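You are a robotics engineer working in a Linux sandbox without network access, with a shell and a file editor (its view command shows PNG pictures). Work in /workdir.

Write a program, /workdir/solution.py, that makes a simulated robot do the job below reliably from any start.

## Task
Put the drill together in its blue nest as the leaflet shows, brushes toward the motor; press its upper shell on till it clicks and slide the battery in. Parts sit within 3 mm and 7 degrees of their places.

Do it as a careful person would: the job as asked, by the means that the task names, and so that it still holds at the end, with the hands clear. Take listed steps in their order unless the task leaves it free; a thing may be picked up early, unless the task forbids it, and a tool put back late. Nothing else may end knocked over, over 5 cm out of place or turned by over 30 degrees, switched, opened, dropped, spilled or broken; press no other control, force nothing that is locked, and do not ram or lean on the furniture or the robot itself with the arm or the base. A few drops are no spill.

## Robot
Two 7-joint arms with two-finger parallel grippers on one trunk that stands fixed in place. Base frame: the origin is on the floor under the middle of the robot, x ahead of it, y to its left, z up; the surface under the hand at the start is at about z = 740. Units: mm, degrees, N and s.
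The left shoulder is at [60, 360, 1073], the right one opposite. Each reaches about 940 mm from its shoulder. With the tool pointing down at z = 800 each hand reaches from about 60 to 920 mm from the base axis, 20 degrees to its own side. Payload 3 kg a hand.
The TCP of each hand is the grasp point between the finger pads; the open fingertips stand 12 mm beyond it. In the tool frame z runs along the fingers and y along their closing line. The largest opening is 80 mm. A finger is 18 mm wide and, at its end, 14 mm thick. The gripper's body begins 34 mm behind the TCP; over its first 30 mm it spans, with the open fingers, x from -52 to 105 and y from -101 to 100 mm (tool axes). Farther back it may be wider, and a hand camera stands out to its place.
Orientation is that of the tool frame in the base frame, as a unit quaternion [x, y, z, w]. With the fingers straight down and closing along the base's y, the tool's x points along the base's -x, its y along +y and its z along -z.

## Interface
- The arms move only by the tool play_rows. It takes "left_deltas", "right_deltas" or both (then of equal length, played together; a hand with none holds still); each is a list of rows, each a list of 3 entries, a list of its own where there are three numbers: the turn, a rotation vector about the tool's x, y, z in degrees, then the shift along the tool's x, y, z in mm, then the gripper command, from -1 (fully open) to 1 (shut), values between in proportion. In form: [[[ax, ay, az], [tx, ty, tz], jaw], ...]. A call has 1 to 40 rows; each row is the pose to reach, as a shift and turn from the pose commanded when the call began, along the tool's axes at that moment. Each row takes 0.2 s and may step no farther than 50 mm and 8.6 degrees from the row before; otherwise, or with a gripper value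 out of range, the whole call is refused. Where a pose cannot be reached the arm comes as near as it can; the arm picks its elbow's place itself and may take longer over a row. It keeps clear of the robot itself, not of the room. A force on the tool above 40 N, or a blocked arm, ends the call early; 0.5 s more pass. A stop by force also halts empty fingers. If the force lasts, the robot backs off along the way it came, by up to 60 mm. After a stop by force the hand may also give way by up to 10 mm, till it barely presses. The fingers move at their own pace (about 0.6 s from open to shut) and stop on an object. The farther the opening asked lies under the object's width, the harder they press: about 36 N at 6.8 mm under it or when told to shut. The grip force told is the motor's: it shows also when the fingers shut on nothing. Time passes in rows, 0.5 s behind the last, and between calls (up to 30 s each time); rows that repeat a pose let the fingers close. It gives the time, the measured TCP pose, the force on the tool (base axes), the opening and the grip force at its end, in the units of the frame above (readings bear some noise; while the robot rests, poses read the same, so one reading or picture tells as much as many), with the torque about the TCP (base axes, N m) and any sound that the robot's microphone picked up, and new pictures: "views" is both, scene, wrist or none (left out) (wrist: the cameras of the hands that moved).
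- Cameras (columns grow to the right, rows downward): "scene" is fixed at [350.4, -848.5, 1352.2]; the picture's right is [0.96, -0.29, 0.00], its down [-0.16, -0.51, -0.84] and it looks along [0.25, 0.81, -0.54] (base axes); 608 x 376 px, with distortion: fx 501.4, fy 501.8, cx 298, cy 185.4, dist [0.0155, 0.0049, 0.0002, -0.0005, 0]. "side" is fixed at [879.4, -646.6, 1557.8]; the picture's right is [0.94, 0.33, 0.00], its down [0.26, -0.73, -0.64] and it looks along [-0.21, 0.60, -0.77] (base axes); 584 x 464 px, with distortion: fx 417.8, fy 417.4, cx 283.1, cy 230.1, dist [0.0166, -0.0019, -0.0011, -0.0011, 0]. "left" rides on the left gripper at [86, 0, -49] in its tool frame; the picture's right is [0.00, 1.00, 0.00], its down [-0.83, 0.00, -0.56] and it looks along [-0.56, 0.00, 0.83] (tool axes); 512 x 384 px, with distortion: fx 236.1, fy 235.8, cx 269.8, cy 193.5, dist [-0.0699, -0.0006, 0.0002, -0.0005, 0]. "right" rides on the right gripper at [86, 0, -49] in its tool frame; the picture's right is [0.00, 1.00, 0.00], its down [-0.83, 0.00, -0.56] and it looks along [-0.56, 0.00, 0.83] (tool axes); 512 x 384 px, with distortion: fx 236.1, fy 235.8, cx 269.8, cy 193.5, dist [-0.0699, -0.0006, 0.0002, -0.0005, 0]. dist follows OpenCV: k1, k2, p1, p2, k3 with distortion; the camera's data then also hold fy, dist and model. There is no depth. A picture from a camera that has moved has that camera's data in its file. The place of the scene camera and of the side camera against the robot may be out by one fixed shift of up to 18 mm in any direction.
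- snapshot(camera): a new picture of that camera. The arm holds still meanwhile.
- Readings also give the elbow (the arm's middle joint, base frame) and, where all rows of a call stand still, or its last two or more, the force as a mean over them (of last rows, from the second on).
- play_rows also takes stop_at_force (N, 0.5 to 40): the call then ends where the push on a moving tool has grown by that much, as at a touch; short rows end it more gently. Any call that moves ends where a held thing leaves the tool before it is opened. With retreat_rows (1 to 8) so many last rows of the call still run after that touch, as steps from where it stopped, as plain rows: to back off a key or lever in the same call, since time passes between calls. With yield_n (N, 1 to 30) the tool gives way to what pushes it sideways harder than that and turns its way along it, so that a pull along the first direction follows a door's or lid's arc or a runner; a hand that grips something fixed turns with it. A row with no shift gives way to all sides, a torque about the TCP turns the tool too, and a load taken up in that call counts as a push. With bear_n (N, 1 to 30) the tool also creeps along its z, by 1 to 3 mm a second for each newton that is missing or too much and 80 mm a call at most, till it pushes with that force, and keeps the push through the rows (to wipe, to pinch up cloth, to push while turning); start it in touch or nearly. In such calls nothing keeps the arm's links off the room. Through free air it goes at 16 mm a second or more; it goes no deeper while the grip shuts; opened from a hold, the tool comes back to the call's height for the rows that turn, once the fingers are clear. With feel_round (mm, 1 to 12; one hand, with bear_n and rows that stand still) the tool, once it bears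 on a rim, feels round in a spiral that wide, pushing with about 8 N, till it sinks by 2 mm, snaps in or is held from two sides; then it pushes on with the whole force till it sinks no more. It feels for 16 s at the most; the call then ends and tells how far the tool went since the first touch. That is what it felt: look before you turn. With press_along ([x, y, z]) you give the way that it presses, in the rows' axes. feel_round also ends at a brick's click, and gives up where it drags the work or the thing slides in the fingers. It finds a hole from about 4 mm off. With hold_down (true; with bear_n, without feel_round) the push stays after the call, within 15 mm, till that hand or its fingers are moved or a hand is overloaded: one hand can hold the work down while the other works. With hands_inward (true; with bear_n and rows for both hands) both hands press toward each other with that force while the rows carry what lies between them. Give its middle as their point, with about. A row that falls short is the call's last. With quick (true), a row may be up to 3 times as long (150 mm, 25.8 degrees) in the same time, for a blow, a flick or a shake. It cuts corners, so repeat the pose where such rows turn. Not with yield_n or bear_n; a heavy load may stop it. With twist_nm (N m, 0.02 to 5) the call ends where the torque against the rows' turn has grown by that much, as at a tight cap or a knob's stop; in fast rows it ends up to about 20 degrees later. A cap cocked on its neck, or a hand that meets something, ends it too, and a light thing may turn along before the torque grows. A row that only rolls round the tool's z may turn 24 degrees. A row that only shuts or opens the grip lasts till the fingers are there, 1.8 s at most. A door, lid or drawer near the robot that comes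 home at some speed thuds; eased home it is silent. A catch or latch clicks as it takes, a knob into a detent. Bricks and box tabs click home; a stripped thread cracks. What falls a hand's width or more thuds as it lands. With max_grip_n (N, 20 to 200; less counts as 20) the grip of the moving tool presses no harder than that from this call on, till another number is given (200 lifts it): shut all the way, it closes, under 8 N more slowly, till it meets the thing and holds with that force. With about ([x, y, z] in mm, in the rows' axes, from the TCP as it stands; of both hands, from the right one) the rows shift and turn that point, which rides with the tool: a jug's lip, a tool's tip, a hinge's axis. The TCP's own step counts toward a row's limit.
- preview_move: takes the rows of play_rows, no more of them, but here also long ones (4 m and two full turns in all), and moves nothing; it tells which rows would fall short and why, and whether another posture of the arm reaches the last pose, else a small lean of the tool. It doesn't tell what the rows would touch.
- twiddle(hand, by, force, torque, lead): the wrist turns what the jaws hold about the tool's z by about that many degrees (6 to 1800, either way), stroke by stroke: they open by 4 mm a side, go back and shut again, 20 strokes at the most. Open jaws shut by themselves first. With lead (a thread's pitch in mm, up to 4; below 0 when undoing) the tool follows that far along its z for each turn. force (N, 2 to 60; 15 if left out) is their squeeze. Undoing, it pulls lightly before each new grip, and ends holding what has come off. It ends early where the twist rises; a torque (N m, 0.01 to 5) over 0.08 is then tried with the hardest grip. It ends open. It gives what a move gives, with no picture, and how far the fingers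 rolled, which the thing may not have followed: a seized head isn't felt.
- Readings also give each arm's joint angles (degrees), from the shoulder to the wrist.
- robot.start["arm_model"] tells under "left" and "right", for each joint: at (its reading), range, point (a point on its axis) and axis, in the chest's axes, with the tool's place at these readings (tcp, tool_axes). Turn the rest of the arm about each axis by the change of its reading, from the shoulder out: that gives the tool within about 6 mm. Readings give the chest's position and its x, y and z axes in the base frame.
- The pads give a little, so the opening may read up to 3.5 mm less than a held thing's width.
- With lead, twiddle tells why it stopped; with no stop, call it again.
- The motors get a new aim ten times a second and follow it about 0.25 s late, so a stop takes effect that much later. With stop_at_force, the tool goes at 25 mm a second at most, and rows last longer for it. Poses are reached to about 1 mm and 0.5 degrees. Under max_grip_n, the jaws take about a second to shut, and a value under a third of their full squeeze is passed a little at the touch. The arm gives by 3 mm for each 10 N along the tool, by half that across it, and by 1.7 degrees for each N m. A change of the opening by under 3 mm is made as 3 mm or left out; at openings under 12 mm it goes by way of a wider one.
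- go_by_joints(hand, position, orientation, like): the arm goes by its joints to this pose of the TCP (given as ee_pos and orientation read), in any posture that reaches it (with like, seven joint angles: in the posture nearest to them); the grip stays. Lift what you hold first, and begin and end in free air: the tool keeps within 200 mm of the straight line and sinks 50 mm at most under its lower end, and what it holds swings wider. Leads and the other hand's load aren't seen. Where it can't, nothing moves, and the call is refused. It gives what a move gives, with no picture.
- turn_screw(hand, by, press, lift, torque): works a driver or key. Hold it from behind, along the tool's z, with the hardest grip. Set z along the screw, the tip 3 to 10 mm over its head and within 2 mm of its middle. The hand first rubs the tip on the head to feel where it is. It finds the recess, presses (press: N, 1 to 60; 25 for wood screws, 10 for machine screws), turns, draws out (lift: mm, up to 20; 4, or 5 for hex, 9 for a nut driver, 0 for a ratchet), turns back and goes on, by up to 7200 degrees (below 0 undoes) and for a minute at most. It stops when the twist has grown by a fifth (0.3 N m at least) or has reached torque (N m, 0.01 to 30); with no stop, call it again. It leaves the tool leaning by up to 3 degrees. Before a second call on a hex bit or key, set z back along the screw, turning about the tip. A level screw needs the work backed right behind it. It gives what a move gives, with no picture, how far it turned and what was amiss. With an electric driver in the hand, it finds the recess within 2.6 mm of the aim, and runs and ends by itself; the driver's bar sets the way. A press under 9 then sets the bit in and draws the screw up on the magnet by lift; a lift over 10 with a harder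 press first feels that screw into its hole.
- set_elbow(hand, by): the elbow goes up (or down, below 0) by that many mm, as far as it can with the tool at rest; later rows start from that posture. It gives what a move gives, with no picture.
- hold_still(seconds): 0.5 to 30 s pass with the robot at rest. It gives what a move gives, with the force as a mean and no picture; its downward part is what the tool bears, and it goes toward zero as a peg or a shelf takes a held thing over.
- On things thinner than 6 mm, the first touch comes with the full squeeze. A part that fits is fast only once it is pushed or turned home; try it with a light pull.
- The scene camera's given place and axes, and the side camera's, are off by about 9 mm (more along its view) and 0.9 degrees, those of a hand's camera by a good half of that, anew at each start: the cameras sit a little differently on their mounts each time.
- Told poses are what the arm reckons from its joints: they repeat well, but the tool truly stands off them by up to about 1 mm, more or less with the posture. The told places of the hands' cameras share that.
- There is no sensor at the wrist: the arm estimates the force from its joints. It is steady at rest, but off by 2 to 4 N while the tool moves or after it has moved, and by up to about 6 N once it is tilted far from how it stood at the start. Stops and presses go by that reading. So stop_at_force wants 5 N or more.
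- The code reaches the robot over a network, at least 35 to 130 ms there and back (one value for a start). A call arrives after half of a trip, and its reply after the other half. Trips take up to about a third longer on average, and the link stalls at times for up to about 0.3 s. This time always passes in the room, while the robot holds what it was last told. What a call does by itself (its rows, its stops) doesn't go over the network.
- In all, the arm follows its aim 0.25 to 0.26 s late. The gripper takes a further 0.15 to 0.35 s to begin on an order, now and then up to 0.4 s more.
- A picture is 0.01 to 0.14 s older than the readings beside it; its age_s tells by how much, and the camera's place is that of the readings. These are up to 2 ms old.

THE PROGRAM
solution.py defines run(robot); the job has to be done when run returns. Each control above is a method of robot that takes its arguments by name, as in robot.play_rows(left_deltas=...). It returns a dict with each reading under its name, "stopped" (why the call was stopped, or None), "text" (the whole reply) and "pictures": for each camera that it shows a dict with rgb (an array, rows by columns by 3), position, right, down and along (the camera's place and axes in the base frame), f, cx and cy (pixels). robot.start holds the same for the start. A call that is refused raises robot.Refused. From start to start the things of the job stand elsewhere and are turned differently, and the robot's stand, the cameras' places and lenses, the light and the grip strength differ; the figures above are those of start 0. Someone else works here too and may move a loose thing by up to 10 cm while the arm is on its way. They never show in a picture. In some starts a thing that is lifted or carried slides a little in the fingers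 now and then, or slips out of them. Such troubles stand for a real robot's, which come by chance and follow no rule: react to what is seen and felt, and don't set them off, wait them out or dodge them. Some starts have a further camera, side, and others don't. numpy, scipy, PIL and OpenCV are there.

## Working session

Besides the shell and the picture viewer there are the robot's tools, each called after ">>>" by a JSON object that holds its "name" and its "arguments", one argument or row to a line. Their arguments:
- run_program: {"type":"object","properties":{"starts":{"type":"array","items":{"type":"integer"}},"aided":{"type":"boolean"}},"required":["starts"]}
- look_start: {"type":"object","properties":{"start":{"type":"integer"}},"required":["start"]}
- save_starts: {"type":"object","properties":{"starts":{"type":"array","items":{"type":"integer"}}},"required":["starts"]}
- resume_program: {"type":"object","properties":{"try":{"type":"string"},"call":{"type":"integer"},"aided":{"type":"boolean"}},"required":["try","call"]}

Start 0 reads:
time: 0.0
left_ee_pos: [510.1, 261.1, 1077.4]
left_orientation: [0.0, 1.0, 0.0, 0.001]
left_ft_force: [0.0, 0.0, 0.0]
left_torque: [0.0, 0.0, 0.0]
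left_finger_gap: 79.9
left_grasp_force: 0.0
left_joint angles: [6.5, -15.2, 5.6, 134.3, 1.7, 60.8, 11.1]
left_elbow: [55.0, 351.9, 1398.9]
right_ee_pos: [597.0, -188.7, 1064.6]
right_orientation: [0.0, 1.0, 0.0, -0.001]
right_ft_force: [0.0, 0.0, 0.0]
right_torque: [0.0, 0.0, 0.0]
right_finger_gap: 79.9
right_grasp_force: 0.0
right_joint angles: [12.9, 3.1, 4.8, 115.7, -0.3, 61.3, 17.8]
right_elbow: [155.1, -331.2, 1384.0]
chest position: [-0.0, 0.1, 1073.0]
chest axes: [[1.0, 0.0004, 0.0], [-0.0004, 1.0, 0.0], [0.0, 0.0, 1.0]]
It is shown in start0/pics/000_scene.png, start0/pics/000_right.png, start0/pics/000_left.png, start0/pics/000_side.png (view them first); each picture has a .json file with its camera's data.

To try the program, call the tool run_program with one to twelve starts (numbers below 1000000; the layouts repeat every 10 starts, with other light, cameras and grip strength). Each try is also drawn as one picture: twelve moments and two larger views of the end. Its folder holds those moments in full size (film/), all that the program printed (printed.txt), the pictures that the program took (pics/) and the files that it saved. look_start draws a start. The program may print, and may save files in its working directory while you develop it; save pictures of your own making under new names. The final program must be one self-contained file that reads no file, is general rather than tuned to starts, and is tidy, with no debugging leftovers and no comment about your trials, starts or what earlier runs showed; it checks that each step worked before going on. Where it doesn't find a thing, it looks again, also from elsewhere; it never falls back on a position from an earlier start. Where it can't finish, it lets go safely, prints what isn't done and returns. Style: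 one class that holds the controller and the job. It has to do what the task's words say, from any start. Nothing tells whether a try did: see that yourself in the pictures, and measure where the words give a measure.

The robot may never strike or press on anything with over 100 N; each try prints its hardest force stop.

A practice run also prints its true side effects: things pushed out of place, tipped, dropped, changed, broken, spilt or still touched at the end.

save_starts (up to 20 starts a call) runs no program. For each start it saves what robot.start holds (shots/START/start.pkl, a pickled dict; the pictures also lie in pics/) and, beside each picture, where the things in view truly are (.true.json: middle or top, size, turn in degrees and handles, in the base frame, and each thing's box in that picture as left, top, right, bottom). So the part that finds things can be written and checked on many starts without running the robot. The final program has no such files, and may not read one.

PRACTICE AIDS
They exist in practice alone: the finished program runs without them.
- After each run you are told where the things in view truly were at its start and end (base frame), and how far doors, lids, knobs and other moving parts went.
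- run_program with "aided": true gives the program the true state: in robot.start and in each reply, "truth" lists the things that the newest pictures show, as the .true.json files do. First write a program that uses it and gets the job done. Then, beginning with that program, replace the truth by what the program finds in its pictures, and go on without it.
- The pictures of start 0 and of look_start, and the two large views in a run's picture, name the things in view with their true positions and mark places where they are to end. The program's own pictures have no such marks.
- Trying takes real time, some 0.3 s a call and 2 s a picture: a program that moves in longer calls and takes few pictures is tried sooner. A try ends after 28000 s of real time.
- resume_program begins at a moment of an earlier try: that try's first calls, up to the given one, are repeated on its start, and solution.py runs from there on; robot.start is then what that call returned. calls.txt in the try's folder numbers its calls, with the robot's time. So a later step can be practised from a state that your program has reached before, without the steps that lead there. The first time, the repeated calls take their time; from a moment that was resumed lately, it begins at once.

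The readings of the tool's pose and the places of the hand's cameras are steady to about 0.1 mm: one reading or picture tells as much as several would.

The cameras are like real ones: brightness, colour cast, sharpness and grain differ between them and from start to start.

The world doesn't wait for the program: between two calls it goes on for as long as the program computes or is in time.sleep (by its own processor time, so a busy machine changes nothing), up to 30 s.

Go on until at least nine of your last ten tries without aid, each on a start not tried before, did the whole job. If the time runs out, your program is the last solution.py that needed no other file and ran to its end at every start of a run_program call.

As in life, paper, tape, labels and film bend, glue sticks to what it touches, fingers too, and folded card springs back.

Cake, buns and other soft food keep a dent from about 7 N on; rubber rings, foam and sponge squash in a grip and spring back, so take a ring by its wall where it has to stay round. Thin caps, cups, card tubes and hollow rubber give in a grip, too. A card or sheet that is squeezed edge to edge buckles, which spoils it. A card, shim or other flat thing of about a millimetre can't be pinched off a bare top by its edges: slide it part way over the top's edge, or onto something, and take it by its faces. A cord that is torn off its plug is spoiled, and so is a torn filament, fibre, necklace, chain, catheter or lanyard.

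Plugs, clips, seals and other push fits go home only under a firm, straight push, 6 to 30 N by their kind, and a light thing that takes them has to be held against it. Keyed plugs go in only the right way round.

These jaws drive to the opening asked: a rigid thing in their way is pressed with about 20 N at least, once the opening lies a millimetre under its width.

```bash
cd /workdir; ls -laR . | head -50; for f in start0/pics/*.json; do echo $f; cat $f; echo; done; nproc; free -g; python3 -V
```

```text
.:
total 16
drwxr-xr-x  4 agent agent 4096 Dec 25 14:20 .
drwxr-xr-x 22 root  root  4096 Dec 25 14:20 ..
drwxr-xr-x  2 agent agent 4096 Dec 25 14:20 pics
drwxr-xr-x  3 agent agent 4096 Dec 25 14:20 start0

./pics:
total 8
drwxr-xr-x 2 agent agent 4096 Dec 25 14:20 .
drwxr-xr-x 4 agent agent 4096 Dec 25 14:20 ..

./start0:
total 12
drwxr-xr-x 3 agent agent 4096 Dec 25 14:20 .
drwxr-xr-x 4 agent agent 4096 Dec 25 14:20 ..
drwxr-xr-x 2 agent agent 4096 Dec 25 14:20 pics

./start0/pics:
total 1356
drwxr-xr-x 2 agent agent   4096 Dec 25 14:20 .
drwxr-xr-x 3 agent agent   4096 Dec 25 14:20 ..
-rw-r--r-- 1 agent agent    273 Jan  1  1970 000_left.json
-rw-r--r-- 1 agent agent 280455 Jan  1  1970 000_left.png
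-rw-r--r-- 1 agent agent    272 Jan  1  1970 000_right.json
-rw-r--r-- 1 agent agent 317756 Jan  1  1970 000_right.png
-rw-r--r-- 1 agent agent    274 Jan  1  1970 000_scene.json
-rw-r--r-- 1 agent agent 335531 Jan  1  1970 000_scene.png
-rw-r--r-- 1 agent agent    276 Jan  1  1970 000_side.json
-rw-r--r-- 1 agent agent 424323 Jan  1  1970 000_side.png
start0/pics/000_left.json
{"position": [424.0, 262.1, 1126.1], "right": [0.0002, 1.0, 0.0005], "down": [0.8267, -0.0005, 0.5626], "along": [0.5626, 0.0003, -0.8267], "f": 236.1, "cx": 269.8, "cy": 193.5, "fy": 235.8, "dist": [-0.0699, -0.0006, 0.0002, -0.0005, 0], "model": "radial", "age_s": 0.031}
start0/pics/000_right.json
{"position": [511.3, -189.1, 1113.6], "right": [0.0005, 1.0, 0.0015], "down": [0.8282, -0.0012, 0.5606], "along": [0.5606, 0.001, -0.8281], "f": 236.1, "cx": 269.8, "cy": 193.5, "fy": 235.8, "dist": [-0.0699, -0.0006, 0.0002, -0.0005, 0], "model": "radial", "age_s": 0.04}
start0/pics/000_scene.json
{"position": [350.4, -848.5, 1352.2], "right": [0.9558, -0.294, 0.0], "down": [-0.1577, -0.5125, -0.8441], "along": [0.2482, 0.8068, -0.5362], "f": 501.4, "cx": 298.0, "cy": 185.4, "fy": 501.8, "dist": [0.0155, 0.0049, 0.0002, -0.0005, 0], "model": "radial", "age_s": 0.078}
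start0/pics/000_side.json
{"position": [879.4, -646.6, 1557.8], "right": [0.9426, 0.3339, 0.0], "down": [0.2574, -0.7268, -0.6367], "along": [-0.2126, 0.6002, -0.7711], "f": 417.8, "cx": 283.1, "cy": 230.1, "fy": 417.4, "dist": [0.0166, -0.0019, -0.0011, -0.0011, 0], "model": "radial", "age_s": 0.068}
2
               total        used        free      shared  buff/cache   available
Mem:               3           0           3           0           0           3
Swap:              0           0           0
Python 3.13.15
```

View /workdir/start0/pics/000_scene.png

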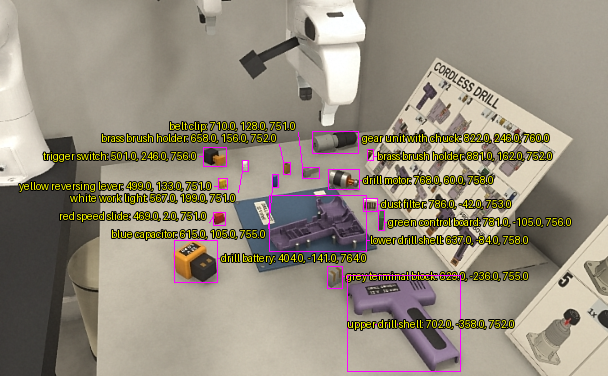

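View /workdir/start0/pics/000_right.png

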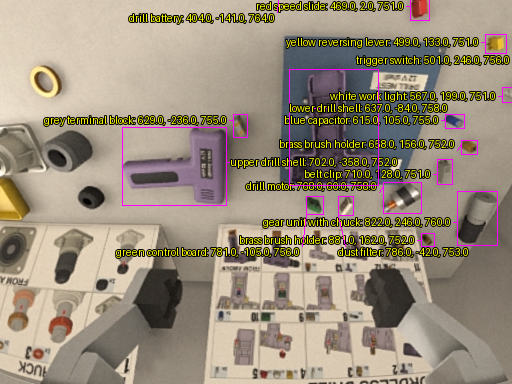

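View /workdir/start0/pics/000_left.png

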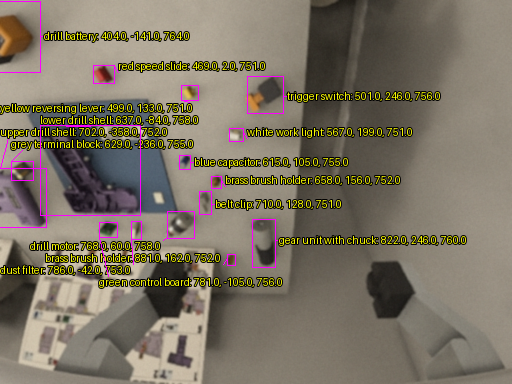

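View /workdir/start0/pics/000_side.png

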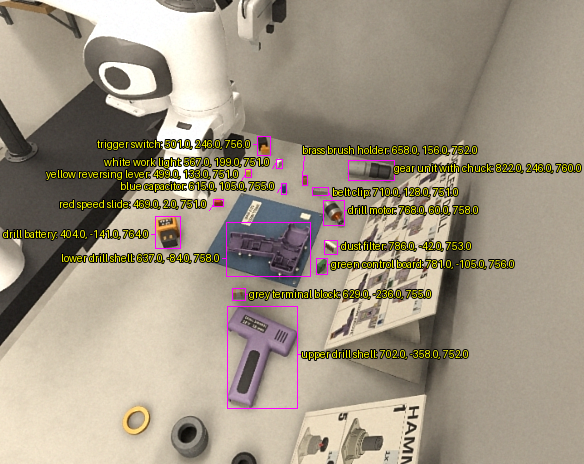

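>>> {"name": "save_starts", "arguments": {
  "starts": [0,1,2,3,4,5,6,7,8,9,10,11,12,13,14,15,16,17,18,19]
}}

```text
shots/0: start.pkl, pics/000_scene.true.json, pics/000_right.true.json, pics/000_left.true.json, pics/000_side.true.json
shots/1: start.pkl, pics/000_scene.true.json, pics/000_right.true.json, pics/000_left.true.json, pics/000_side.true.json
shots/2: start.pkl, pics/000_scene.true.json, pics/000_right.true.json, pics/000_left.true.json, pics/000_side.true.json
shots/3: start.pkl, pics/000_scene.true.json, pics/000_right.true.json, pics/000_left.true.json, pics/000_side.true.json
shots/4: start.pkl, pics/000_scene.true.json, pics/000_right.true.json, pics/000_left.true.json, pics/000_side.true.json
shots/5: start.pkl, pics/000_scene.true.json, pics/000_right.true.json, pics/000_left.true.json, pics/000_side.true.json
shots/6: start.pkl, pics/000_scene.true.json, pics/000_right.true.json, pics/000_left.true.json, pics/000_side.true.json
shots/7: start.pkl, pics/000_scene.true.json, pics/000_right.true.json, pics/000_left.true.json, pics/000_side.true.json
shots/8: start.pkl, pics/000_scene.true.json, pics/000_right.true.json, pics/000_left.true.json, pics/000_side.true.json
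shots/9: start.pkl, pics/000_scene.true.json, pics/000_right.true.json, pics/000_left.true.json, pics/000_side.true.json
shots/10: start.pkl, pics/000_scene.true.json, pics/000_right.true.json, pics/000_left.true.json, pics/000_side.true.json
shots/11: start.pkl, pics/000_scene.true.json, pics/000_right.true.json, pics/000_left.true.json, pics/000_side.true.json
shots/12: start.pkl, pics/000_scene.true.json, pics/000_right.true.json, pics/000_left.true.json, pics/000_side.true.json
shots/13: start.pkl, pics/000_scene.true.json, pics/000_right.true.json, pics/000_left.true.json, pics/000_side.true.json
shots/14: start.pkl, pics/000_scene.true.json, pics/000_right.true.json, pics/000_left.true.json, pics/000_side.true.json
shots/15: start.pkl, pics/000_scene.true.json, pics/000_right.true.json, pics/000_left.true.json, pics/000_side.true.json
shots/16: start.pkl, pics/000_scene.true.json, pics/000_right.true.json, pics/000_left.true.json, pics/000_side.true.json
shots/17: start.pkl, pics/000_scene.true.json, pics/000_right.true.json, pics/000_left.true.json, pics/000_side.true.json
shots/18: start.pkl, pics/000_scene.true.json, pics/000_right.true.json, pics/000_left.true.json, pics/000_side.true.json
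shots/19: start.pkl, pics/000_scene.true.json, pics/000_right.true.json, pics/000_left.true.json, pics/000_side.true.json
```

```bash
cd /workdir; ls -R shots/0; cat shots/0/pics/000_scene.true.json; echo; python3 -c "
import pickle,numpy as np
s=pickle.load(open('shots/0/start.pkl','rb'))
for k,v in s.items():
    if k=='pictures':
        for c,p in v.items(): print(c,{a:(b.shape if hasattr(b,'shape') and a=='rgb' else b) for a,b in p.items()})
    else: print(k,v)
"; pip list 2>/dev/null
```

```text
shots/0:
pics
start.pkl

shots/0/pics:
000_left.json
000_left.png
000_left.true.json
000_right.json
000_right.png
000_right.true.json
000_scene.json
000_scene.png
000_scene.true.json
000_side.json
000_side.png
000_side.true.json
{"time_s": 0.0, "things": [{"name": "gear unit with chuck", "centre": [822.0, 246.0, 760.0], "size": [124.0, 41.0, 41.0], "yaw": -173.0, "tilt": 0, "foot_top_z": [740.0, 781.0], "box": [312, 131, 358, 153]}, {"name": "drill motor", "centre": [768.0, 60.0, 758.0], "size": [67.0, 36.0, 36.0], "yaw": -46.0, "tilt": 0, "foot_top_z": [740.0, 776.0], "box": [328, 169, 359, 189]}, {"name": "brass brush holder", "centre": [658.0, 156.0, 752.0], "size": [12.0, 13.0, 24.0], "yaw": 26.0, "tilt": 0, "foot_top_z": [740.0, 764.0], "box": [283, 162, 290, 174]}, {"name": "brass brush holder", "centre": [881.0, 162.0, 752.0], "size": [12.0, 13.0, 24.0], "yaw": 150.0, "tilt": 0, "foot_top_z": [740.0, 764.0], "box": [367, 149, 373, 160]}, {"name": "dust filter", "centre": [786.0, -42.0, 753.0], "size": [7.0, 30.0, 26.0], "yaw": 67.0, "tilt": 0, "foot_top_z": [740.0, 766.0], "box": [363, 198, 377, 211]}, {"name": "red speed slide", "centre": [469.0, 2.0, 751.0], "size": [23.0, 11.0, 21.0], "yaw": -161.0, "tilt": 0, "foot_top_z": [740.0, 761.0], "box": [213, 212, 225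, 225]}, {"name": "white work light", "centre": [567.0, 199.0, 751.0], "size": [21.0, 11.0, 21.0], "yaw": 72.0, "tilt": 0, "foot_top_z": [740.0, 761.0], "box": [242, 160, 248, 171]}, {"name": "yellow reversing lever", "centre": [499.0, 133.0, 751.0], "size": [15.0, 16.0, 21.0], "yaw": 116.0, "tilt": 0, "foot_top_z": [740.0, 761.0], "box": [218, 178, 227, 189]}, {"name": "belt clip", "centre": [710.0, 128.0, 751.0], "size": [40.0, 12.0, 21.0], "yaw": -167.0, "tilt": 0, "foot_top_z": [740.0, 761.0], "box": [302, 167, 319, 178]}, {"name": "trigger switch", "centre": [501.0, 246.0, 756.0], "size": [51.0, 26.0, 32.0], "yaw": 122.0, "tilt": 0, "foot_top_z": [740.0, 772.0], "box": [203, 147, 226, 166]}, {"name": "blue capacitor", "centre": [615.0, 105.0, 755.0], "size": [13.0, 13.0, 30.0], "yaw": -46.0, "tilt": 0, "foot_top_z": [740.0, 770.0], "box": [272, 174, 278, 187]}, {"name": "green control board", "centre": [781.0, -105.0, 756.0], "size": [26.0, 8.0, 32.0], "yaw": 65.0, "tilt": 0, "foot_top_z": [740.0, 772.0], "box": [378, 210, 384, 230]}, {"name": "grey terminal block", "centre": [629.0, -236.0, 755.0], "size": [26.0, 9.0, 30.0], "yaw": 25.0, "tilt": 0, "foot_top_z": [740.0, 770.0], "box": [327, 266, 342, 288]}, {"name": "drill battery", "centre": [404.0, -141.0, 764.0], "size": [50.0, 67.0, 48.0], "yaw": -146.0, "tilt": 0, "foot_top_z": [740.0, 788.0], "box": [174, 240, 217, 282]}, {"name": "upper drill shell", "centre": [702.0, -358.0, 752.0], "size": [142.0, 180.0, 24.0], "yaw": -6.0, "tilt": 0, "foot_top_z": [740.0, 764.0], "box": [347, 275, 460, 371]}, {"name": "lower drill shell", "centre": [637.0, -84.0, 758.0], "size": [142.0, 180.0, 24.0], "yaw": -90.0, "tilt": 0, "foot_top_z": [746.0, 770.0], "box": [269, 195, 366, 251]}]}
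stopped None
text time: 0.0
left_ee_pos: [510.1, 261.1, 1077.4]
left_orientation: [0.0, 1.0, 0.0, 0.001]
left_ft_force: [0.0, 0.0, 0.0]
left_torque: [0.0, 0.0, 0.0]
left_finger_gap: 79.9
left_grasp_force: 0.0
left_joint angles: [6.5, -15.2, 5.6, 134.3, 1.7, 60.8, 11.1]
left_elbow: [55.0, 351.9, 1398.9]
right_ee_pos: [597.0, -188.7, 1064.6]
right_orientation: [0.0, 1.0, 0.0, -0.001]
right_ft_force: [0.0, 0.0, 0.0]
right_torque: [0.0, 0.0, 0.0]
right_finger_gap: 79.9
right_grasp_force: 0.0
right_joint angles: [12.9, 3.1, 4.8, 115.7, -0.3, 61.3, 17.8]
right_elbow: [155.1, -331.2, 1384.0]
chest position: [-0.0, 0.1, 1073.0]
chest axes: [[1.0, 0.0004, 0.0], [-0.0004, 1.0, 0.0], [0.0, 0.0, 1.0]]
time 0.0
left_ee_pos [510.1, 261.1, 1077.4]
left_orientation [0.0, 1.0, 0.0, 0.001]
left_ft_force [0.0, 0.0, 0.0]
left_torque [0.0, 0.0, 0.0]
left_finger_gap 79.9
left_grasp_force 0.0
left_joint angles [6.5, -15.2, 5.6, 134.3, 1.7, 60.8, 11.1]
left_elbow [55.0, 351.9, 1398.9]
right_ee_pos [597.0, -188.7, 1064.6]
right_orientation [0.0, 1.0, 0.0, -0.001]
right_ft_force [0.0, 0.0, 0.0]
right_torque [0.0, 0.0, 0.0]
right_finger_gap 79.9
right_grasp_force 0.0
right_joint angles [12.9, 3.1, 4.8, 115.7, -0.3, 61.3, 17.8]
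right_elbow [155.1, -331.2, 1384.0]
chest position [-0.0, 0.1, 1073.0]
chest axes [[1.0, 0.0004, 0.0], [-0.0004, 1.0, 0.0], [0.0, 0.0, 1.0]]
scene {'position': array([ 350.4, -848.5, 1352.2]), 'right': array([ 0.9558, -0.294 ,  0.    ]), 'down': array([-0.1577, -0.5125, -0.8441]), 'along': array([ 0.2482,  0.8068, -0.5362]), 'f': 501.4, 'cx': 298.0, 'cy': 185.4, 'fy': 501.8, 'dist': array([ 0.0155,  0.0049,  0.0002, -0.0005,  0.    ]), 'model': 'radial', 'age_s': 0.078, 'rgb': (376, 608, 3)}
right {'position': array([ 511.3, -189.1, 1113.6]), 'right': array([5.0e-04, 1.0e+00, 1.5e-03]), 'down': array([ 0.8282, -0.0012,  0.5606]), 'along': array([ 0.5606,  0.001 , -0.8281]), 'f': 236.1, 'cx': 269.8, 'cy': 193.5, 'fy': 235.8, 'dist': array([-0.0699, -0.0006,  0.0002, -0.0005,  0.    ]), 'model': 'radial', 'age_s': 0.04, 'rgb': (384, 512, 3)}
left {'position': array([ 424. ,  262.1, 1126.1]), 'right': array([2.e-04, 1.e+00, 5.e-04]), 'down': array([ 8.267e-01, -5.000e-04,  5.626e-01]), 'along': array([ 5.626e-01,  3.000e-04, -8.267e-01]), 'f': 236.1, 'cx': 269.8, 'cy': 193.5, 'fy': 235.8, 'dist': array([-0.0699, -0.0006,  0.0002, -0.0005,  0.    ]), 'model': 'radial', 'age_s': 0.031, 'rgb': (384, 512, 3)}
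side {'position': array([ 879.4, -646.6, 1557.8]), 'right': array([0.9426, 0.3339, 0.    ]), 'down': array([ 0.2574, -0.7268, -0.6367]), 'along': array([-0.2126,  0.6002, -0.7711]), 'f': 417.8, 'cx': 283.1, 'cy': 230.1, 'fy': 417.4, 'dist': array([ 0.0166, -0.0019, -0.0011, -0.0011,  0.    ]), 'model': 'radial', 'age_s': 0.068, 'rgb': (464, 584, 3)}
arm_model {'left': {'at': [6.49, -15.19, 5.59, 134.3, 1.69, 60.77, 11.08], 'range': [[-164.0, 164.0], [-99.0, 99.0], [-164.0, 164.0], [6.0, 174.0], [-164.0, 164.0], [-33.0, 179.0], [-209.0, 119.0]], 'point': [[60.0, 360.0, 0.0], [60.0, 360.0, 0.0], [-22.3, 369.4, 305.0], [55.5, 352.4, 326.5], [423.6, 278.0, 211.3], [423.6, 278.0, 211.3], [510.1, 261.0, 104.4]], 'axis': [[0.0, 0.0, -1.0], [0.113, 0.9936, 0.0], [0.2604, -0.0296, -0.965], [0.2059, 0.9782, 0.0255], [-0.857, 0.1676, 0.4874], [0.1918, 0.9814, -0.0002], [-0.0011, 0.0005, 1.0]], 'slides': [False, False, False, False, False, False, False], 'tcp': [510.2, 261.0, 4.4], 'tool_axes': [[-1.0, -0.0003, -0.0011], [-0.0003, 1.0, -0.0005], [0.0011, -0.0005, -1.0]]}, 'right': {'at': [12.94, 3.07, 4.79, 115.69, -0.25, 61.31, 17.84], 'range': [[-164.0, 164.0], [-99.0, 99.0], [-164.0, 164.0], [6.0, 174.0], [-164.0, 164.0], [-33.0, 179.0], [-209.0, 119.0]], 'point': [[60.0, -360.0, 0.0], [60.0, -360.0, 0.0], [76.5, -356.2, 315.5], [154.9, -331.1, 311.1], [513.3, -216.1, 198.8], [513.3, -216.1, 198.8], [596.9, -189.1, 91.7]], 'axis': [[0.0, 0.0, 1.0], [-0.2239, 0.9746, 0.0], [0.0521, 0.012, 0.9986], [-0.3043, 0.9526, 0.0045], [0.8345, 0.2689, -0.4809], [-0.3063, 0.9519, 0.0006], [-0.0011, 0.0003, -1.0]], 'slides': [False, False, False, False, False, False, False], 'tcp': [596.8, -189.1, -8.3], 'tool_axes': [[-1.0, 0.0, 0.0011], [0.0, 1.0, 0.0003], [-0.0011, 0.0003, -1.0]]}}
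```

```bash
cd /workdir; python3 -c "
import numpy, scipy, cv2, PIL
print(numpy.__version__, scipy.__version__, cv2.__version__, PIL.__version__)
import pkgutil
print([m.name for m in pkgutil.iter_modules() if 'site-packages' in str(m.module_finder)])
"; which gcc g++ cc clang; python3 -c "
import json,glob
for s in range(20):
    d={}
    for f in glob.glob(f'shots/{s}/pics/*.true.json'):
        for t in json.load(open(f))['things']:
            d[(t['name'],tuple(t['centre']))]=t
    print('---',s,len(d))
    if s<11:
        for k,t in sorted(d.items()): print('  ',t['name'],t['centre'],t['size'],t['yaw'],t['tilt'],t['foot_top_z'], {a:b for a,b in t.items() if a not in ('name','centre','size','yaw','tilt','foot_top_z','box')})
"
```

```text
2.3.5 1.16.1 4.12.0 12.3.0
['OpenGL', 'PIL', 'absl', 'etils', 'fsspec', 'glfw', 'importlib_resources', 'mujoco', 'numpy', 'scipy', 'typing_extensions', 'zipp']
--- 0 16
   belt clip [710.0, 128.0, 751.0] [40.0, 12.0, 21.0] -167.0 0 [740.0, 761.0] {}
   blue capacitor [615.0, 105.0, 755.0] [13.0, 13.0, 30.0] -46.0 0 [740.0, 770.0] {}
   brass brush holder [658.0, 156.0, 752.0] [12.0, 13.0, 24.0] 26.0 0 [740.0, 764.0] {}
   brass brush holder [881.0, 162.0, 752.0] [12.0, 13.0, 24.0] 150.0 0 [740.0, 764.0] {}
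   drill battery [404.0, -141.0, 764.0] [50.0, 67.0, 48.0] -146.0 0 [740.0, 788.0] {}
   drill motor [768.0, 60.0, 758.0] [67.0, 36.0, 36.0] -46.0 0 [740.0, 776.0] {}
   dust filter [786.0, -42.0, 753.0] [7.0, 30.0, 26.0] 67.0 0 [740.0, 766.0] {}
   gear unit with chuck [822.0, 246.0, 760.0] [124.0, 41.0, 41.0] -173.0 0 [740.0, 781.0] {}
   green control board [781.0, -105.0, 756.0] [26.0, 8.0, 32.0] 65.0 0 [740.0, 772.0] {}
   grey terminal block [629.0, -236.0, 755.0] [26.0, 9.0, 30.0] 25.0 0 [740.0, 770.0] {}
   lower drill shell [637.0, -84.0, 758.0] [142.0, 180.0, 24.0] -90.0 0 [746.0, 770.0] {}
   red speed slide [469.0, 2.0, 751.0] [23.0, 11.0, 21.0] -161.0 0 [740.0, 761.0] {}
   trigger switch [501.0, 246.0, 756.0] [51.0, 26.0, 32.0] 122.0 0 [740.0, 772.0] {}
   upper drill shell [702.0, -358.0, 752.0] [142.0, 180.0, 24.0] -6.0 0 [740.0, 764.0] {}
   white work light [567.0, 199.0, 751.0] [21.0, 11.0, 21.0] 72.0 0 [740.0, 761.0] {}
   yellow reversing lever [499.0, 133.0, 751.0] [15.0, 16.0, 21.0] 116.0 0 [740.0, 761.0] {}
--- 1 16
   belt clip [458.0, -222.0, 751.0] [40.0, 12.0, 21.0] -54.0 0 [740.0, 761.0] {}
   blue capacitor [724.0, 109.0, 755.0] [13.0, 13.0, 30.0] 88.0 0 [740.0, 770.0] {}
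   brass brush holder [658.0, 97.0, 752.0] [12.0, 13.0, 24.0] 88.0 0 [740.0, 764.0] {}
   brass brush holder [714.0, 54.0, 752.0] [12.0, 13.0, 24.0] 149.0 0 [740.0, 764.0] {}
   drill battery [558.0, -303.0, 764.0] [50.0, 67.0, 48.0] 57.0 0 [740.0, 788.0] {}
   drill motor [854.0, -47.0, 758.0] [67.0, 36.0, 36.0] -84.0 0 [740.0, 776.0] {}
   dust filter [419.0, 7.0, 753.0] [7.0, 30.0, 26.0] 9.0 0 [740.0, 766.0] {}
   gear unit with chuck [812.0, 172.0, 760.0] [124.0, 41.0, 41.0] 37.0 0 [740.0, 781.0] {}
   green control board [833.0, 86.0, 756.0] [26.0, 8.0, 32.0] 57.0 0 [740.0, 772.0] {}
   grey terminal block [767.0, 78.0, 755.0] [26.0, 9.0, 30.0] 39.0 0 [740.0, 770.0] {}
   lower drill shell [687.0, -134.0, 758.0] [142.0, 180.0, 24.0] -90.0 0 [746.0, 770.0] {}
   red speed slide [522.0, 23.0, 751.0] [23.0, 11.0, 21.0] -19.0 0 [740.0, 761.0] {}
   trigger switch [615.0, 120.0, 756.0] [51.0, 26.0, 32.0] -88.0 0 [740.0, 772.0] {}
   upper drill shell [762.0, -393.0, 752.0] [142.0, 180.0, 24.0] 96.0 0 [740.0, 764.0] {}
   white work light [833.0, -127.0, 751.0] [21.0, 11.0, 21.0] 156.0 0 [740.0, 761.0] {}
   yellow reversing lever [423.0, -46.0, 751.0] [15.0, 16.0, 21.0] 20.0 0 [740.0, 761.0] {}
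--- 2 16
   belt clip [556.0, 100.0, 751.0] [40.0, 12.0, 21.0] -138.0 0 [740.0, 761.0] {}
   blue capacitor [765.0, 219.0, 755.0] [13.0, 13.0, 30.0] 126.0 0 [740.0, 770.0] {}
   brass brush holder [638.0, 279.0, 752.0] [12.0, 13.0, 24.0] -54.0 0 [740.0, 764.0] {}
   brass brush holder [718.0, 105.0, 752.0] [12.0, 13.0, 24.0] 50.0 0 [740.0, 764.0] {}
   drill battery [474.0, -305.0, 764.0] [50.0, 67.0, 48.0] 10.0 0 [740.0, 788.0] {}
   drill motor [480.0, -23.0, 758.0] [67.0, 36.0, 36.0] 16.0 0 [740.0, 776.0] {}
   dust filter [777.0, 169.0, 753.0] [7.0, 30.0, 26.0] 44.0 0 [740.0, 766.0] {}
   gear unit with chuck [565.0, 190.0, 760.0] [124.0, 41.0, 41.0] 149.0 0 [740.0, 781.0] {}
   green control board [491.0, -86.0, 756.0] [26.0, 8.0, 32.0] 148.0 0 [740.0, 772.0] {}
   grey terminal block [705.0, -197.0, 755.0] [26.0, 9.0, 30.0] 171.0 0 [740.0, 770.0] {}
   lower drill shell [637.0, -84.0, 758.0] [142.0, 180.0, 24.0] -90.0 0 [746.0, 770.0] {}
   red speed slide [805.0, -93.0, 751.0] [23.0, 11.0, 21.0] -48.0 0 [740.0, 761.0] {}
   trigger switch [446.0, 121.0, 756.0] [51.0, 26.0, 32.0] 61.0 0 [740.0, 772.0] {}
   upper drill shell [683.0, -328.0, 752.0] [142.0, 180.0, 24.0] 8.0 0 [740.0, 764.0] {}
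   white work light [780.0, -1.0, 751.0] [21.0, 11.0, 21.0] -107.0 0 [740.0, 761.0] {}
   yellow reversing lever [681.0, 211.0, 751.0] [15.0, 16.0, 21.0] -156.0 0 [740.0, 761.0] {}
--- 3 16
   belt clip [544.0, 214.0, 751.0] [40.0, 12.0, 21.0] 51.0 0 [740.0, 761.0] {}
   blue capacitor [589.0, 151.0, 755.0] [13.0, 13.0, 30.0] 108.0 0 [740.0, 770.0] {}
   brass brush holder [480.0, 196.0, 752.0] [12.0, 13.0, 24.0] 159.0 0 [740.0, 764.0] {}
   brass brush holder [652.0, 131.0, 752.0] [12.0, 13.0, 24.0] 172.0 0 [740.0, 764.0] {}
   drill battery [480.0, 38.0, 764.0] [50.0, 67.0, 48.0] -100.0 0 [740.0, 788.0] {}
   drill motor [785.0, -132.0, 758.0] [67.0, 36.0, 36.0] 15.0 0 [740.0, 776.0] {}
   dust filter [438.0, 167.0, 753.0] [7.0, 30.0, 26.0] -87.0 0 [740.0, 766.0] {}
   gear unit with chuck [793.0, 241.0, 760.0] [124.0, 41.0, 41.0] -132.0 0 [740.0, 781.0] {}
   green control board [582.0, -313.0, 756.0] [26.0, 8.0, 32.0] -62.0 0 [740.0, 772.0] {}
   grey terminal block [804.0, 56.0, 755.0] [26.0, 9.0, 30.0] 131.0 0 [740.0, 770.0] {}
   lower drill shell [637.0, -84.0, 758.0] [142.0, 180.0, 24.0] -90.0 0 [746.0, 770.0] {}
   red speed slide [545.0, 139.0, 751.0] [23.0, 11.0, 21.0] 122.0 0 [740.0, 761.0] {}
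   trigger switch [480.0, -241.0, 756.0] [51.0, 26.0, 32.0] 100.0 0 [740.0, 772.0] {}
   upper drill shell [739.0, -327.0, 752.0] [142.0, 180.0, 24.0] -8.0 0 [740.0, 764.0] {}
   white work light [771.0, 48.0, 751.0] [21.0, 11.0, 21.0] 94.0 0 [740.0, 761.0] {}
   yellow reversing lever [695.0, 78.0, 751.0] [15.0, 16.0, 21.0] 140.0 0 [740.0, 761.0] {}
--- 4 16
   belt clip [684.0, 197.0, 751.0] [40.0, 12.0, 21.0] 74.0 0 [740.0, 761.0] {}
   blue capacitor [733.0, 115.0, 755.0] [13.0, 13.0, 30.0] 112.0 0 [740.0, 770.0] {}
   brass brush holder [440.0, 90.0, 752.0] [12.0, 13.0, 24.0] 134.0 0 [740.0, 764.0] {}
   brass brush holder [555.0, 18.0, 752.0] [12.0, 13.0, 24.0] 4.0 0 [740.0, 764.0] {}
   drill battery [469.0, -120.0, 764.0] [50.0, 67.0, 48.0] 80.0 0 [740.0, 788.0] {}
   drill motor [765.0, 14.0, 758.0] [67.0, 36.0, 36.0] 86.0 0 [740.0, 776.0] {}
   dust filter [626.0, 127.0, 753.0] [7.0, 30.0, 26.0] 6.0 0 [740.0, 766.0] {}
   gear unit with chuck [778.0, 175.0, 760.0] [124.0, 41.0, 41.0] -89.0 0 [740.0, 781.0] {}
   green control board [852.0, -378.0, 756.0] [26.0, 8.0, 32.0] 35.0 0 [740.0, 772.0] {}
   grey terminal block [488.0, -370.0, 755.0] [26.0, 9.0, 30.0] -63.0 0 [740.0, 770.0] {}
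   lower drill shell [637.0, -134.0, 758.0] [142.0, 180.0, 24.0] -90.0 0 [746.0, 770.0] {}
   red speed slide [791.0, -82.0, 751.0] [23.0, 11.0, 21.0] 178.0 0 [740.0, 761.0] {}
   trigger switch [572.0, 193.0, 756.0] [51.0, 26.0, 32.0] 85.0 0 [740.0, 772.0] {}
   upper drill shell [661.0, -374.0, 752.0] [142.0, 180.0, 24.0] -109.0 0 [740.0, 764.0] {}
   white work light [576.0, 63.0, 751.0] [21.0, 11.0, 21.0] -180.0 0 [740.0, 761.0] {}
   yellow reversing lever [623.0, 56.0, 751.0] [15.0, 16.0, 21.0] -1.0 0 [740.0, 761.0] {}
--- 5 16
   belt clip [655.0, 147.0, 751.0] [40.0, 12.0, 21.0] 70.0 0 [740.0, 761.0] {}
   blue capacitor [801.0, -68.0, 755.0] [13.0, 13.0, 30.0] 169.0 0 [740.0, 770.0] {}
   brass brush holder [701.0, 98.0, 752.0] [12.0, 13.0, 24.0] -178.0 0 [740.0, 764.0] {}
   brass brush holder [707.0, 179.0, 752.0] [12.0, 13.0, 24.0] -102.0 0 [740.0, 764.0] {}
   drill battery [390.0, -173.0, 764.0] [50.0, 67.0, 48.0] 147.0 0 [740.0, 788.0] {}
   drill motor [760.0, 34.0, 758.0] [67.0, 36.0, 36.0] -89.0 0 [740.0, 776.0] {}
   dust filter [571.0, 213.0, 753.0] [7.0, 30.0, 26.0] -161.0 0 [740.0, 766.0] {}
   gear unit with chuck [720.0, 275.0, 760.0] [124.0, 41.0, 41.0] -168.0 0 [740.0, 781.0] {}
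   green control board [784.0, 144.0, 756.0] [26.0, 8.0, 32.0] -60.0 0 [740.0, 772.0] {}
   grey terminal block [757.0, -164.0, 755.0] [26.0, 9.0, 30.0] -157.0 0 [740.0, 770.0] {}
   lower drill shell [637.0, -84.0, 758.0] [142.0, 180.0, 24.0] -90.0 0 [746.0, 770.0] {}
   red speed slide [544.0, -202.0, 751.0] [23.0, 11.0, 21.0] 93.0 0 [740.0, 761.0] {}
   trigger switch [577.0, 84.0, 756.0] [51.0, 26.0, 32.0] 96.0 0 [740.0, 772.0] {}
   upper drill shell [633.0, -373.0, 752.0] [142.0, 180.0, 24.0] 0.0 0 [740.0, 764.0] {}
   white work light [898.0, 254.0, 751.0] [21.0, 11.0, 21.0] 55.0 0 [740.0, 761.0] {}
   yellow reversing lever [399.0, 13.0, 751.0] [15.0, 16.0, 21.0] 134.0 0 [740.0, 761.0] {}
--- 6 16
   belt clip [535.0, 177.0, 751.0] [40.0, 12.0, 21.0] 96.0 0 [740.0, 761.0] {}
   blue capacitor [554.0, -221.0, 755.0] [13.0, 13.0, 30.0] -149.0 0 [740.0, 770.0] {}
   brass brush holder [752.0, -161.0, 752.0] [12.0, 13.0, 24.0] 18.0 0 [740.0, 764.0] {}
   brass brush holder [922.0, 159.0, 752.0] [12.0, 13.0, 24.0] -159.0 0 [740.0, 764.0] {}
   drill battery [418.0, -159.0, 764.0] [50.0, 67.0, 48.0] 117.0 0 [740.0, 788.0] {}
   drill motor [594.0, 199.0, 758.0] [67.0, 36.0, 36.0] 61.0 0 [740.0, 776.0] {}
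   dust filter [667.0, 192.0, 753.0] [7.0, 30.0, 26.0] -162.0 0 [740.0, 766.0] {}
   gear unit with chuck [768.0, 188.0, 760.0] [124.0, 41.0, 41.0] -89.0 0 [740.0, 781.0] {}
   green control board [655.0, 75.0, 756.0] [26.0, 8.0, 32.0] 82.0 0 [740.0, 772.0] {}
   grey terminal block [641.0, -223.0, 755.0] [26.0, 9.0, 30.0] -105.0 0 [740.0, 770.0] {}
   lower drill shell [637.0, -84.0, 758.0] [142.0, 180.0, 24.0] -90.0 0 [746.0, 770.0] {}
   red speed slide [458.0, -82.0, 751.0] [23.0, 11.0, 21.0] 169.0 0 [740.0, 761.0] {}
   trigger switch [413.0, 136.0, 756.0] [51.0, 26.0, 32.0] -144.0 0 [740.0, 772.0] {}
   upper drill shell [595.0, -366.0, 752.0] [142.0, 180.0, 24.0] 70.0 0 [740.0, 764.0] {}
   white work light [419.0, -42.0, 751.0] [21.0, 11.0, 21.0] 56.0 0 [740.0, 761.0] {}
   yellow reversing lever [770.0, -88.0, 751.0] [15.0, 16.0, 21.0] -140.0 0 [740.0, 761.0] {}
--- 7 16
   belt clip [696.0, 353.0, 751.0] [40.0, 12.0, 21.0] -119.0 0 [740.0, 761.0] {}
   blue capacitor [830.0, 252.0, 755.0] [13.0, 13.0, 30.0] 41.0 0 [740.0, 770.0] {}
   brass brush holder [416.0, 52.0, 752.0] [12.0, 13.0, 24.0] 46.0 0 [740.0, 764.0] {}
   brass brush holder [571.0, 312.0, 752.0] [12.0, 13.0, 24.0] 81.0 0 [740.0, 764.0] {}
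   drill battery [555.0, -244.0, 764.0] [50.0, 67.0, 48.0] 169.0 0 [740.0, 788.0] {}
   drill motor [799.0, 61.0, 758.0] [67.0, 36.0, 36.0] -114.0 0 [740.0, 776.0] {}
   dust filter [482.0, 196.0, 753.0] [7.0, 30.0, 26.0] 17.0 0 [740.0, 766.0] {}
   gear unit with chuck [765.0, 269.0, 760.0] [124.0, 41.0, 41.0] -80.0 0 [740.0, 781.0] {}
   green control board [434.0, -118.0, 756.0] [26.0, 8.0, 32.0] 140.0 0 [740.0, 772.0] {}
   grey terminal block [721.0, -125.0, 755.0] [26.0, 9.0, 30.0] -3.0 0 [740.0, 770.0] {}
   lower drill shell [637.0, 16.0, 758.0] [142.0, 180.0, 24.0] -90.0 0 [746.0, 770.0] {}
   red speed slide [481.0, 87.0, 751.0] [23.0, 11.0, 21.0] 60.0 0 [740.0, 761.0] {}
   trigger switch [689.0, 254.0, 756.0] [51.0, 26.0, 32.0] 165.0 0 [740.0, 772.0] {}
   upper drill shell [712.0, -265.0, 752.0] [142.0, 180.0, 24.0] 21.0 0 [740.0, 764.0] {}
   white work light [434.0, 139.0, 751.0] [21.0, 11.0, 21.0] 141.0 0 [740.0, 761.0] {}
   yellow reversing lever [527.0, 249.0, 751.0] [15.0, 16.0, 21.0] 1.0 0 [740.0, 761.0] {}
--- 8 16
   belt clip [470.0, 206.0, 751.0] [40.0, 12.0, 21.0] -32.0 0 [740.0, 761.0] {}
   blue capacitor [787.0, -23.0, 755.0] [13.0, 13.0, 30.0] 55.0 0 [740.0, 770.0] {}
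   brass brush holder [606.0, 201.0, 752.0] [12.0, 13.0, 24.0] -16.0 0 [740.0, 764.0] {}
   brass brush holder [766.0, -216.0, 752.0] [12.0, 13.0, 24.0] -62.0 0 [740.0, 764.0] {}
   drill battery [437.0, -207.0, 764.0] [50.0, 67.0, 48.0] 26.0 0 [740.0, 788.0] {}
   drill motor [759.0, 78.0, 758.0] [67.0, 36.0, 36.0] 7.0 0 [740.0, 776.0] {}
   dust filter [659.0, 120.0, 753.0] [7.0, 30.0, 26.0] 164.0 0 [740.0, 766.0] {}
   gear unit with chuck [817.0, 233.0, 760.0] [124.0, 41.0, 41.0] -37.0 0 [740.0, 781.0] {}
   green control board [699.0, -178.0, 756.0] [26.0, 8.0, 32.0] 170.0 0 [740.0, 772.0] {}
   grey terminal block [718.0, -362.0, 755.0] [26.0, 9.0, 30.0] 44.0 0 [740.0, 770.0] {}
   lower drill shell [637.0, -84.0, 758.0] [142.0, 180.0, 24.0] -90.0 0 [746.0, 770.0] {}
   red speed slide [483.0, 87.0, 751.0] [23.0, 11.0, 21.0] -174.0 0 [740.0, 761.0] {}
   trigger switch [391.0, 82.0, 756.0] [51.0, 26.0, 32.0] 33.0 0 [740.0, 772.0] {}
   upper drill shell [588.0, -319.0, 752.0] [142.0, 180.0, 24.0] 11.0 0 [740.0, 764.0] {}
   white work light [788.0, 135.0, 751.0] [21.0, 11.0, 21.0] -143.0 0 [740.0, 761.0] {}
   yellow reversing lever [417.0, 256.0, 751.0] [15.0, 16.0, 21.0] 3.0 0 [740.0, 761.0] {}
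--- 9 16
   belt clip [678.0, 142.0, 751.0] [40.0, 12.0, 21.0] -143.0 0 [740.0, 761.0] {}
   blue capacitor [660.0, -249.0, 755.0] [13.0, 13.0, 30.0] -67.0 0 [740.0, 770.0] {}
   brass brush holder [504.0, 129.0, 752.0] [12.0, 13.0, 24.0] 70.0 0 [740.0, 764.0] {}
   brass brush holder [662.0, 237.0, 752.0] [12.0, 13.0, 24.0] 33.0 0 [740.0, 764.0] {}
   drill battery [502.0, -312.0, 764.0] [50.0, 67.0, 48.0] -35.0 0 [740.0, 788.0] {}
   drill motor [792.0, -5.0, 758.0] [67.0, 36.0, 36.0] -92.0 0 [740.0, 776.0] {}
   dust filter [475.0, 175.0, 753.0] [7.0, 30.0, 26.0] -52.0 0 [740.0, 766.0] {}
   gear unit with chuck [774.0, 172.0, 760.0] [124.0, 41.0, 41.0] 85.0 0 [740.0, 781.0] {}
   green control board [720.0, -248.0, 756.0] [26.0, 8.0, 32.0] 160.0 0 [740.0, 772.0] {}
   grey terminal block [751.0, -23.0, 755.0] [26.0, 9.0, 30.0] -80.0 0 [740.0, 770.0] {}
   lower drill shell [637.0, -84.0, 758.0] [142.0, 180.0, 24.0] -90.0 0 [746.0, 770.0] {}
   red speed slide [759.0, 58.0, 751.0] [23.0, 11.0, 21.0] -72.0 0 [740.0, 761.0] {}
   trigger switch [419.0, 38.0, 756.0] [51.0, 26.0, 32.0] -50.0 0 [740.0, 772.0] {}
   upper drill shell [694.0, -393.0, 752.0] [142.0, 180.0, 24.0] 104.0 0 [740.0, 764.0] {}
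   white work light [575.0, 170.0, 751.0] [21.0, 11.0, 21.0] 147.0 0 [740.0, 761.0] {}
   yellow reversing lever [478.0, 254.0, 751.0] [15.0, 16.0, 21.0] 107.0 0 [740.0, 761.0] {}
--- 10 16
   belt clip [710.0, 128.0, 751.0] [40.0, 12.0, 21.0] -167.0 0 [740.0, 761.0] {}
   blue capacitor [615.0, 105.0, 755.0] [13.0, 13.0, 30.0] -46.0 0 [740.0, 770.0] {}
   brass brush holder [658.0, 156.0, 752.0] [12.0, 13.0, 24.0] 26.0 0 [740.0, 764.0] {}
   brass brush holder [881.0, 162.0, 752.0] [12.0, 13.0, 24.0] 150.0 0 [740.0, 764.0] {}
   drill battery [404.0, -141.0, 764.0] [50.0, 67.0, 48.0] -146.0 0 [740.0, 788.0] {}
   drill motor [768.0, 60.0, 758.0] [67.0, 36.0, 36.0] -46.0 0 [740.0, 776.0] {}
   dust filter [786.0, -42.0, 753.0] [7.0, 30.0, 26.0] 67.0 0 [740.0, 766.0] {}
   gear unit with chuck [822.0, 246.0, 760.0] [124.0, 41.0, 41.0] -173.0 0 [740.0, 781.0] {}
   green control board [781.0, -105.0, 756.0] [26.0, 8.0, 32.0] 65.0 0 [740.0, 772.0] {}
   grey terminal block [629.0, -236.0, 755.0] [26.0, 9.0, 30.0] 25.0 0 [740.0, 770.0] {}
   lower drill shell [637.0, -84.0, 758.0] [142.0, 180.0, 24.0] -90.0 0 [746.0, 770.0] {}
   red speed slide [469.0, 2.0, 751.0] [23.0, 11.0, 21.0] -161.0 0 [740.0, 761.0] {}
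   trigger switch [501.0, 246.0, 756.0] [51.0, 26.0, 32.0] 122.0 0 [740.0, 772.0] {}
   upper drill shell [702.0, -358.0, 752.0] [142.0, 180.0, 24.0] -6.0 0 [740.0, 764.0] {}
   white work light [567.0, 199.0, 751.0] [21.0, 11.0, 21.0] 72.0 0 [740.0, 761.0] {}
   yellow reversing lever [499.0, 133.0, 751.0] [15.0, 16.0, 21.0] 116.0 0 [740.0, 761.0] {}
--- 11 16
--- 12 16
--- 13 16
--- 14 16
--- 15 16
--- 16 16
--- 17 16
--- 18 16
--- 19 16which: no gcc in (/usr/local/sbin:/usr/local/bin:/usr/sbin:/usr/bin:/sbin:/bin)
which: no g++ in (/usr/local/sbin:/usr/local/bin:/usr/sbin:/usr/bin:/sbin:/bin)
which: no cc in (/usr/local/sbin:/usr/local/bin:/usr/sbin:/usr/bin:/sbin:/bin)
which: no clang in (/usr/local/sbin:/usr/local/bin:/usr/sbin:/usr/bin:/sbin:/bin)
```

```bash
cd /workdir; python3 -c "
import cv2,numpy as np
ims=[cv2.resize(cv2.imread(f'shots/{s}/pics/000_scene.png'),(608,376)) for s in range(12)]
cv2.imwrite('pics/m.png',np.vstack([np.hstack(ims[i:i+3]) for i in range(0,12,3)]))
"
```

```text
(no output)
```

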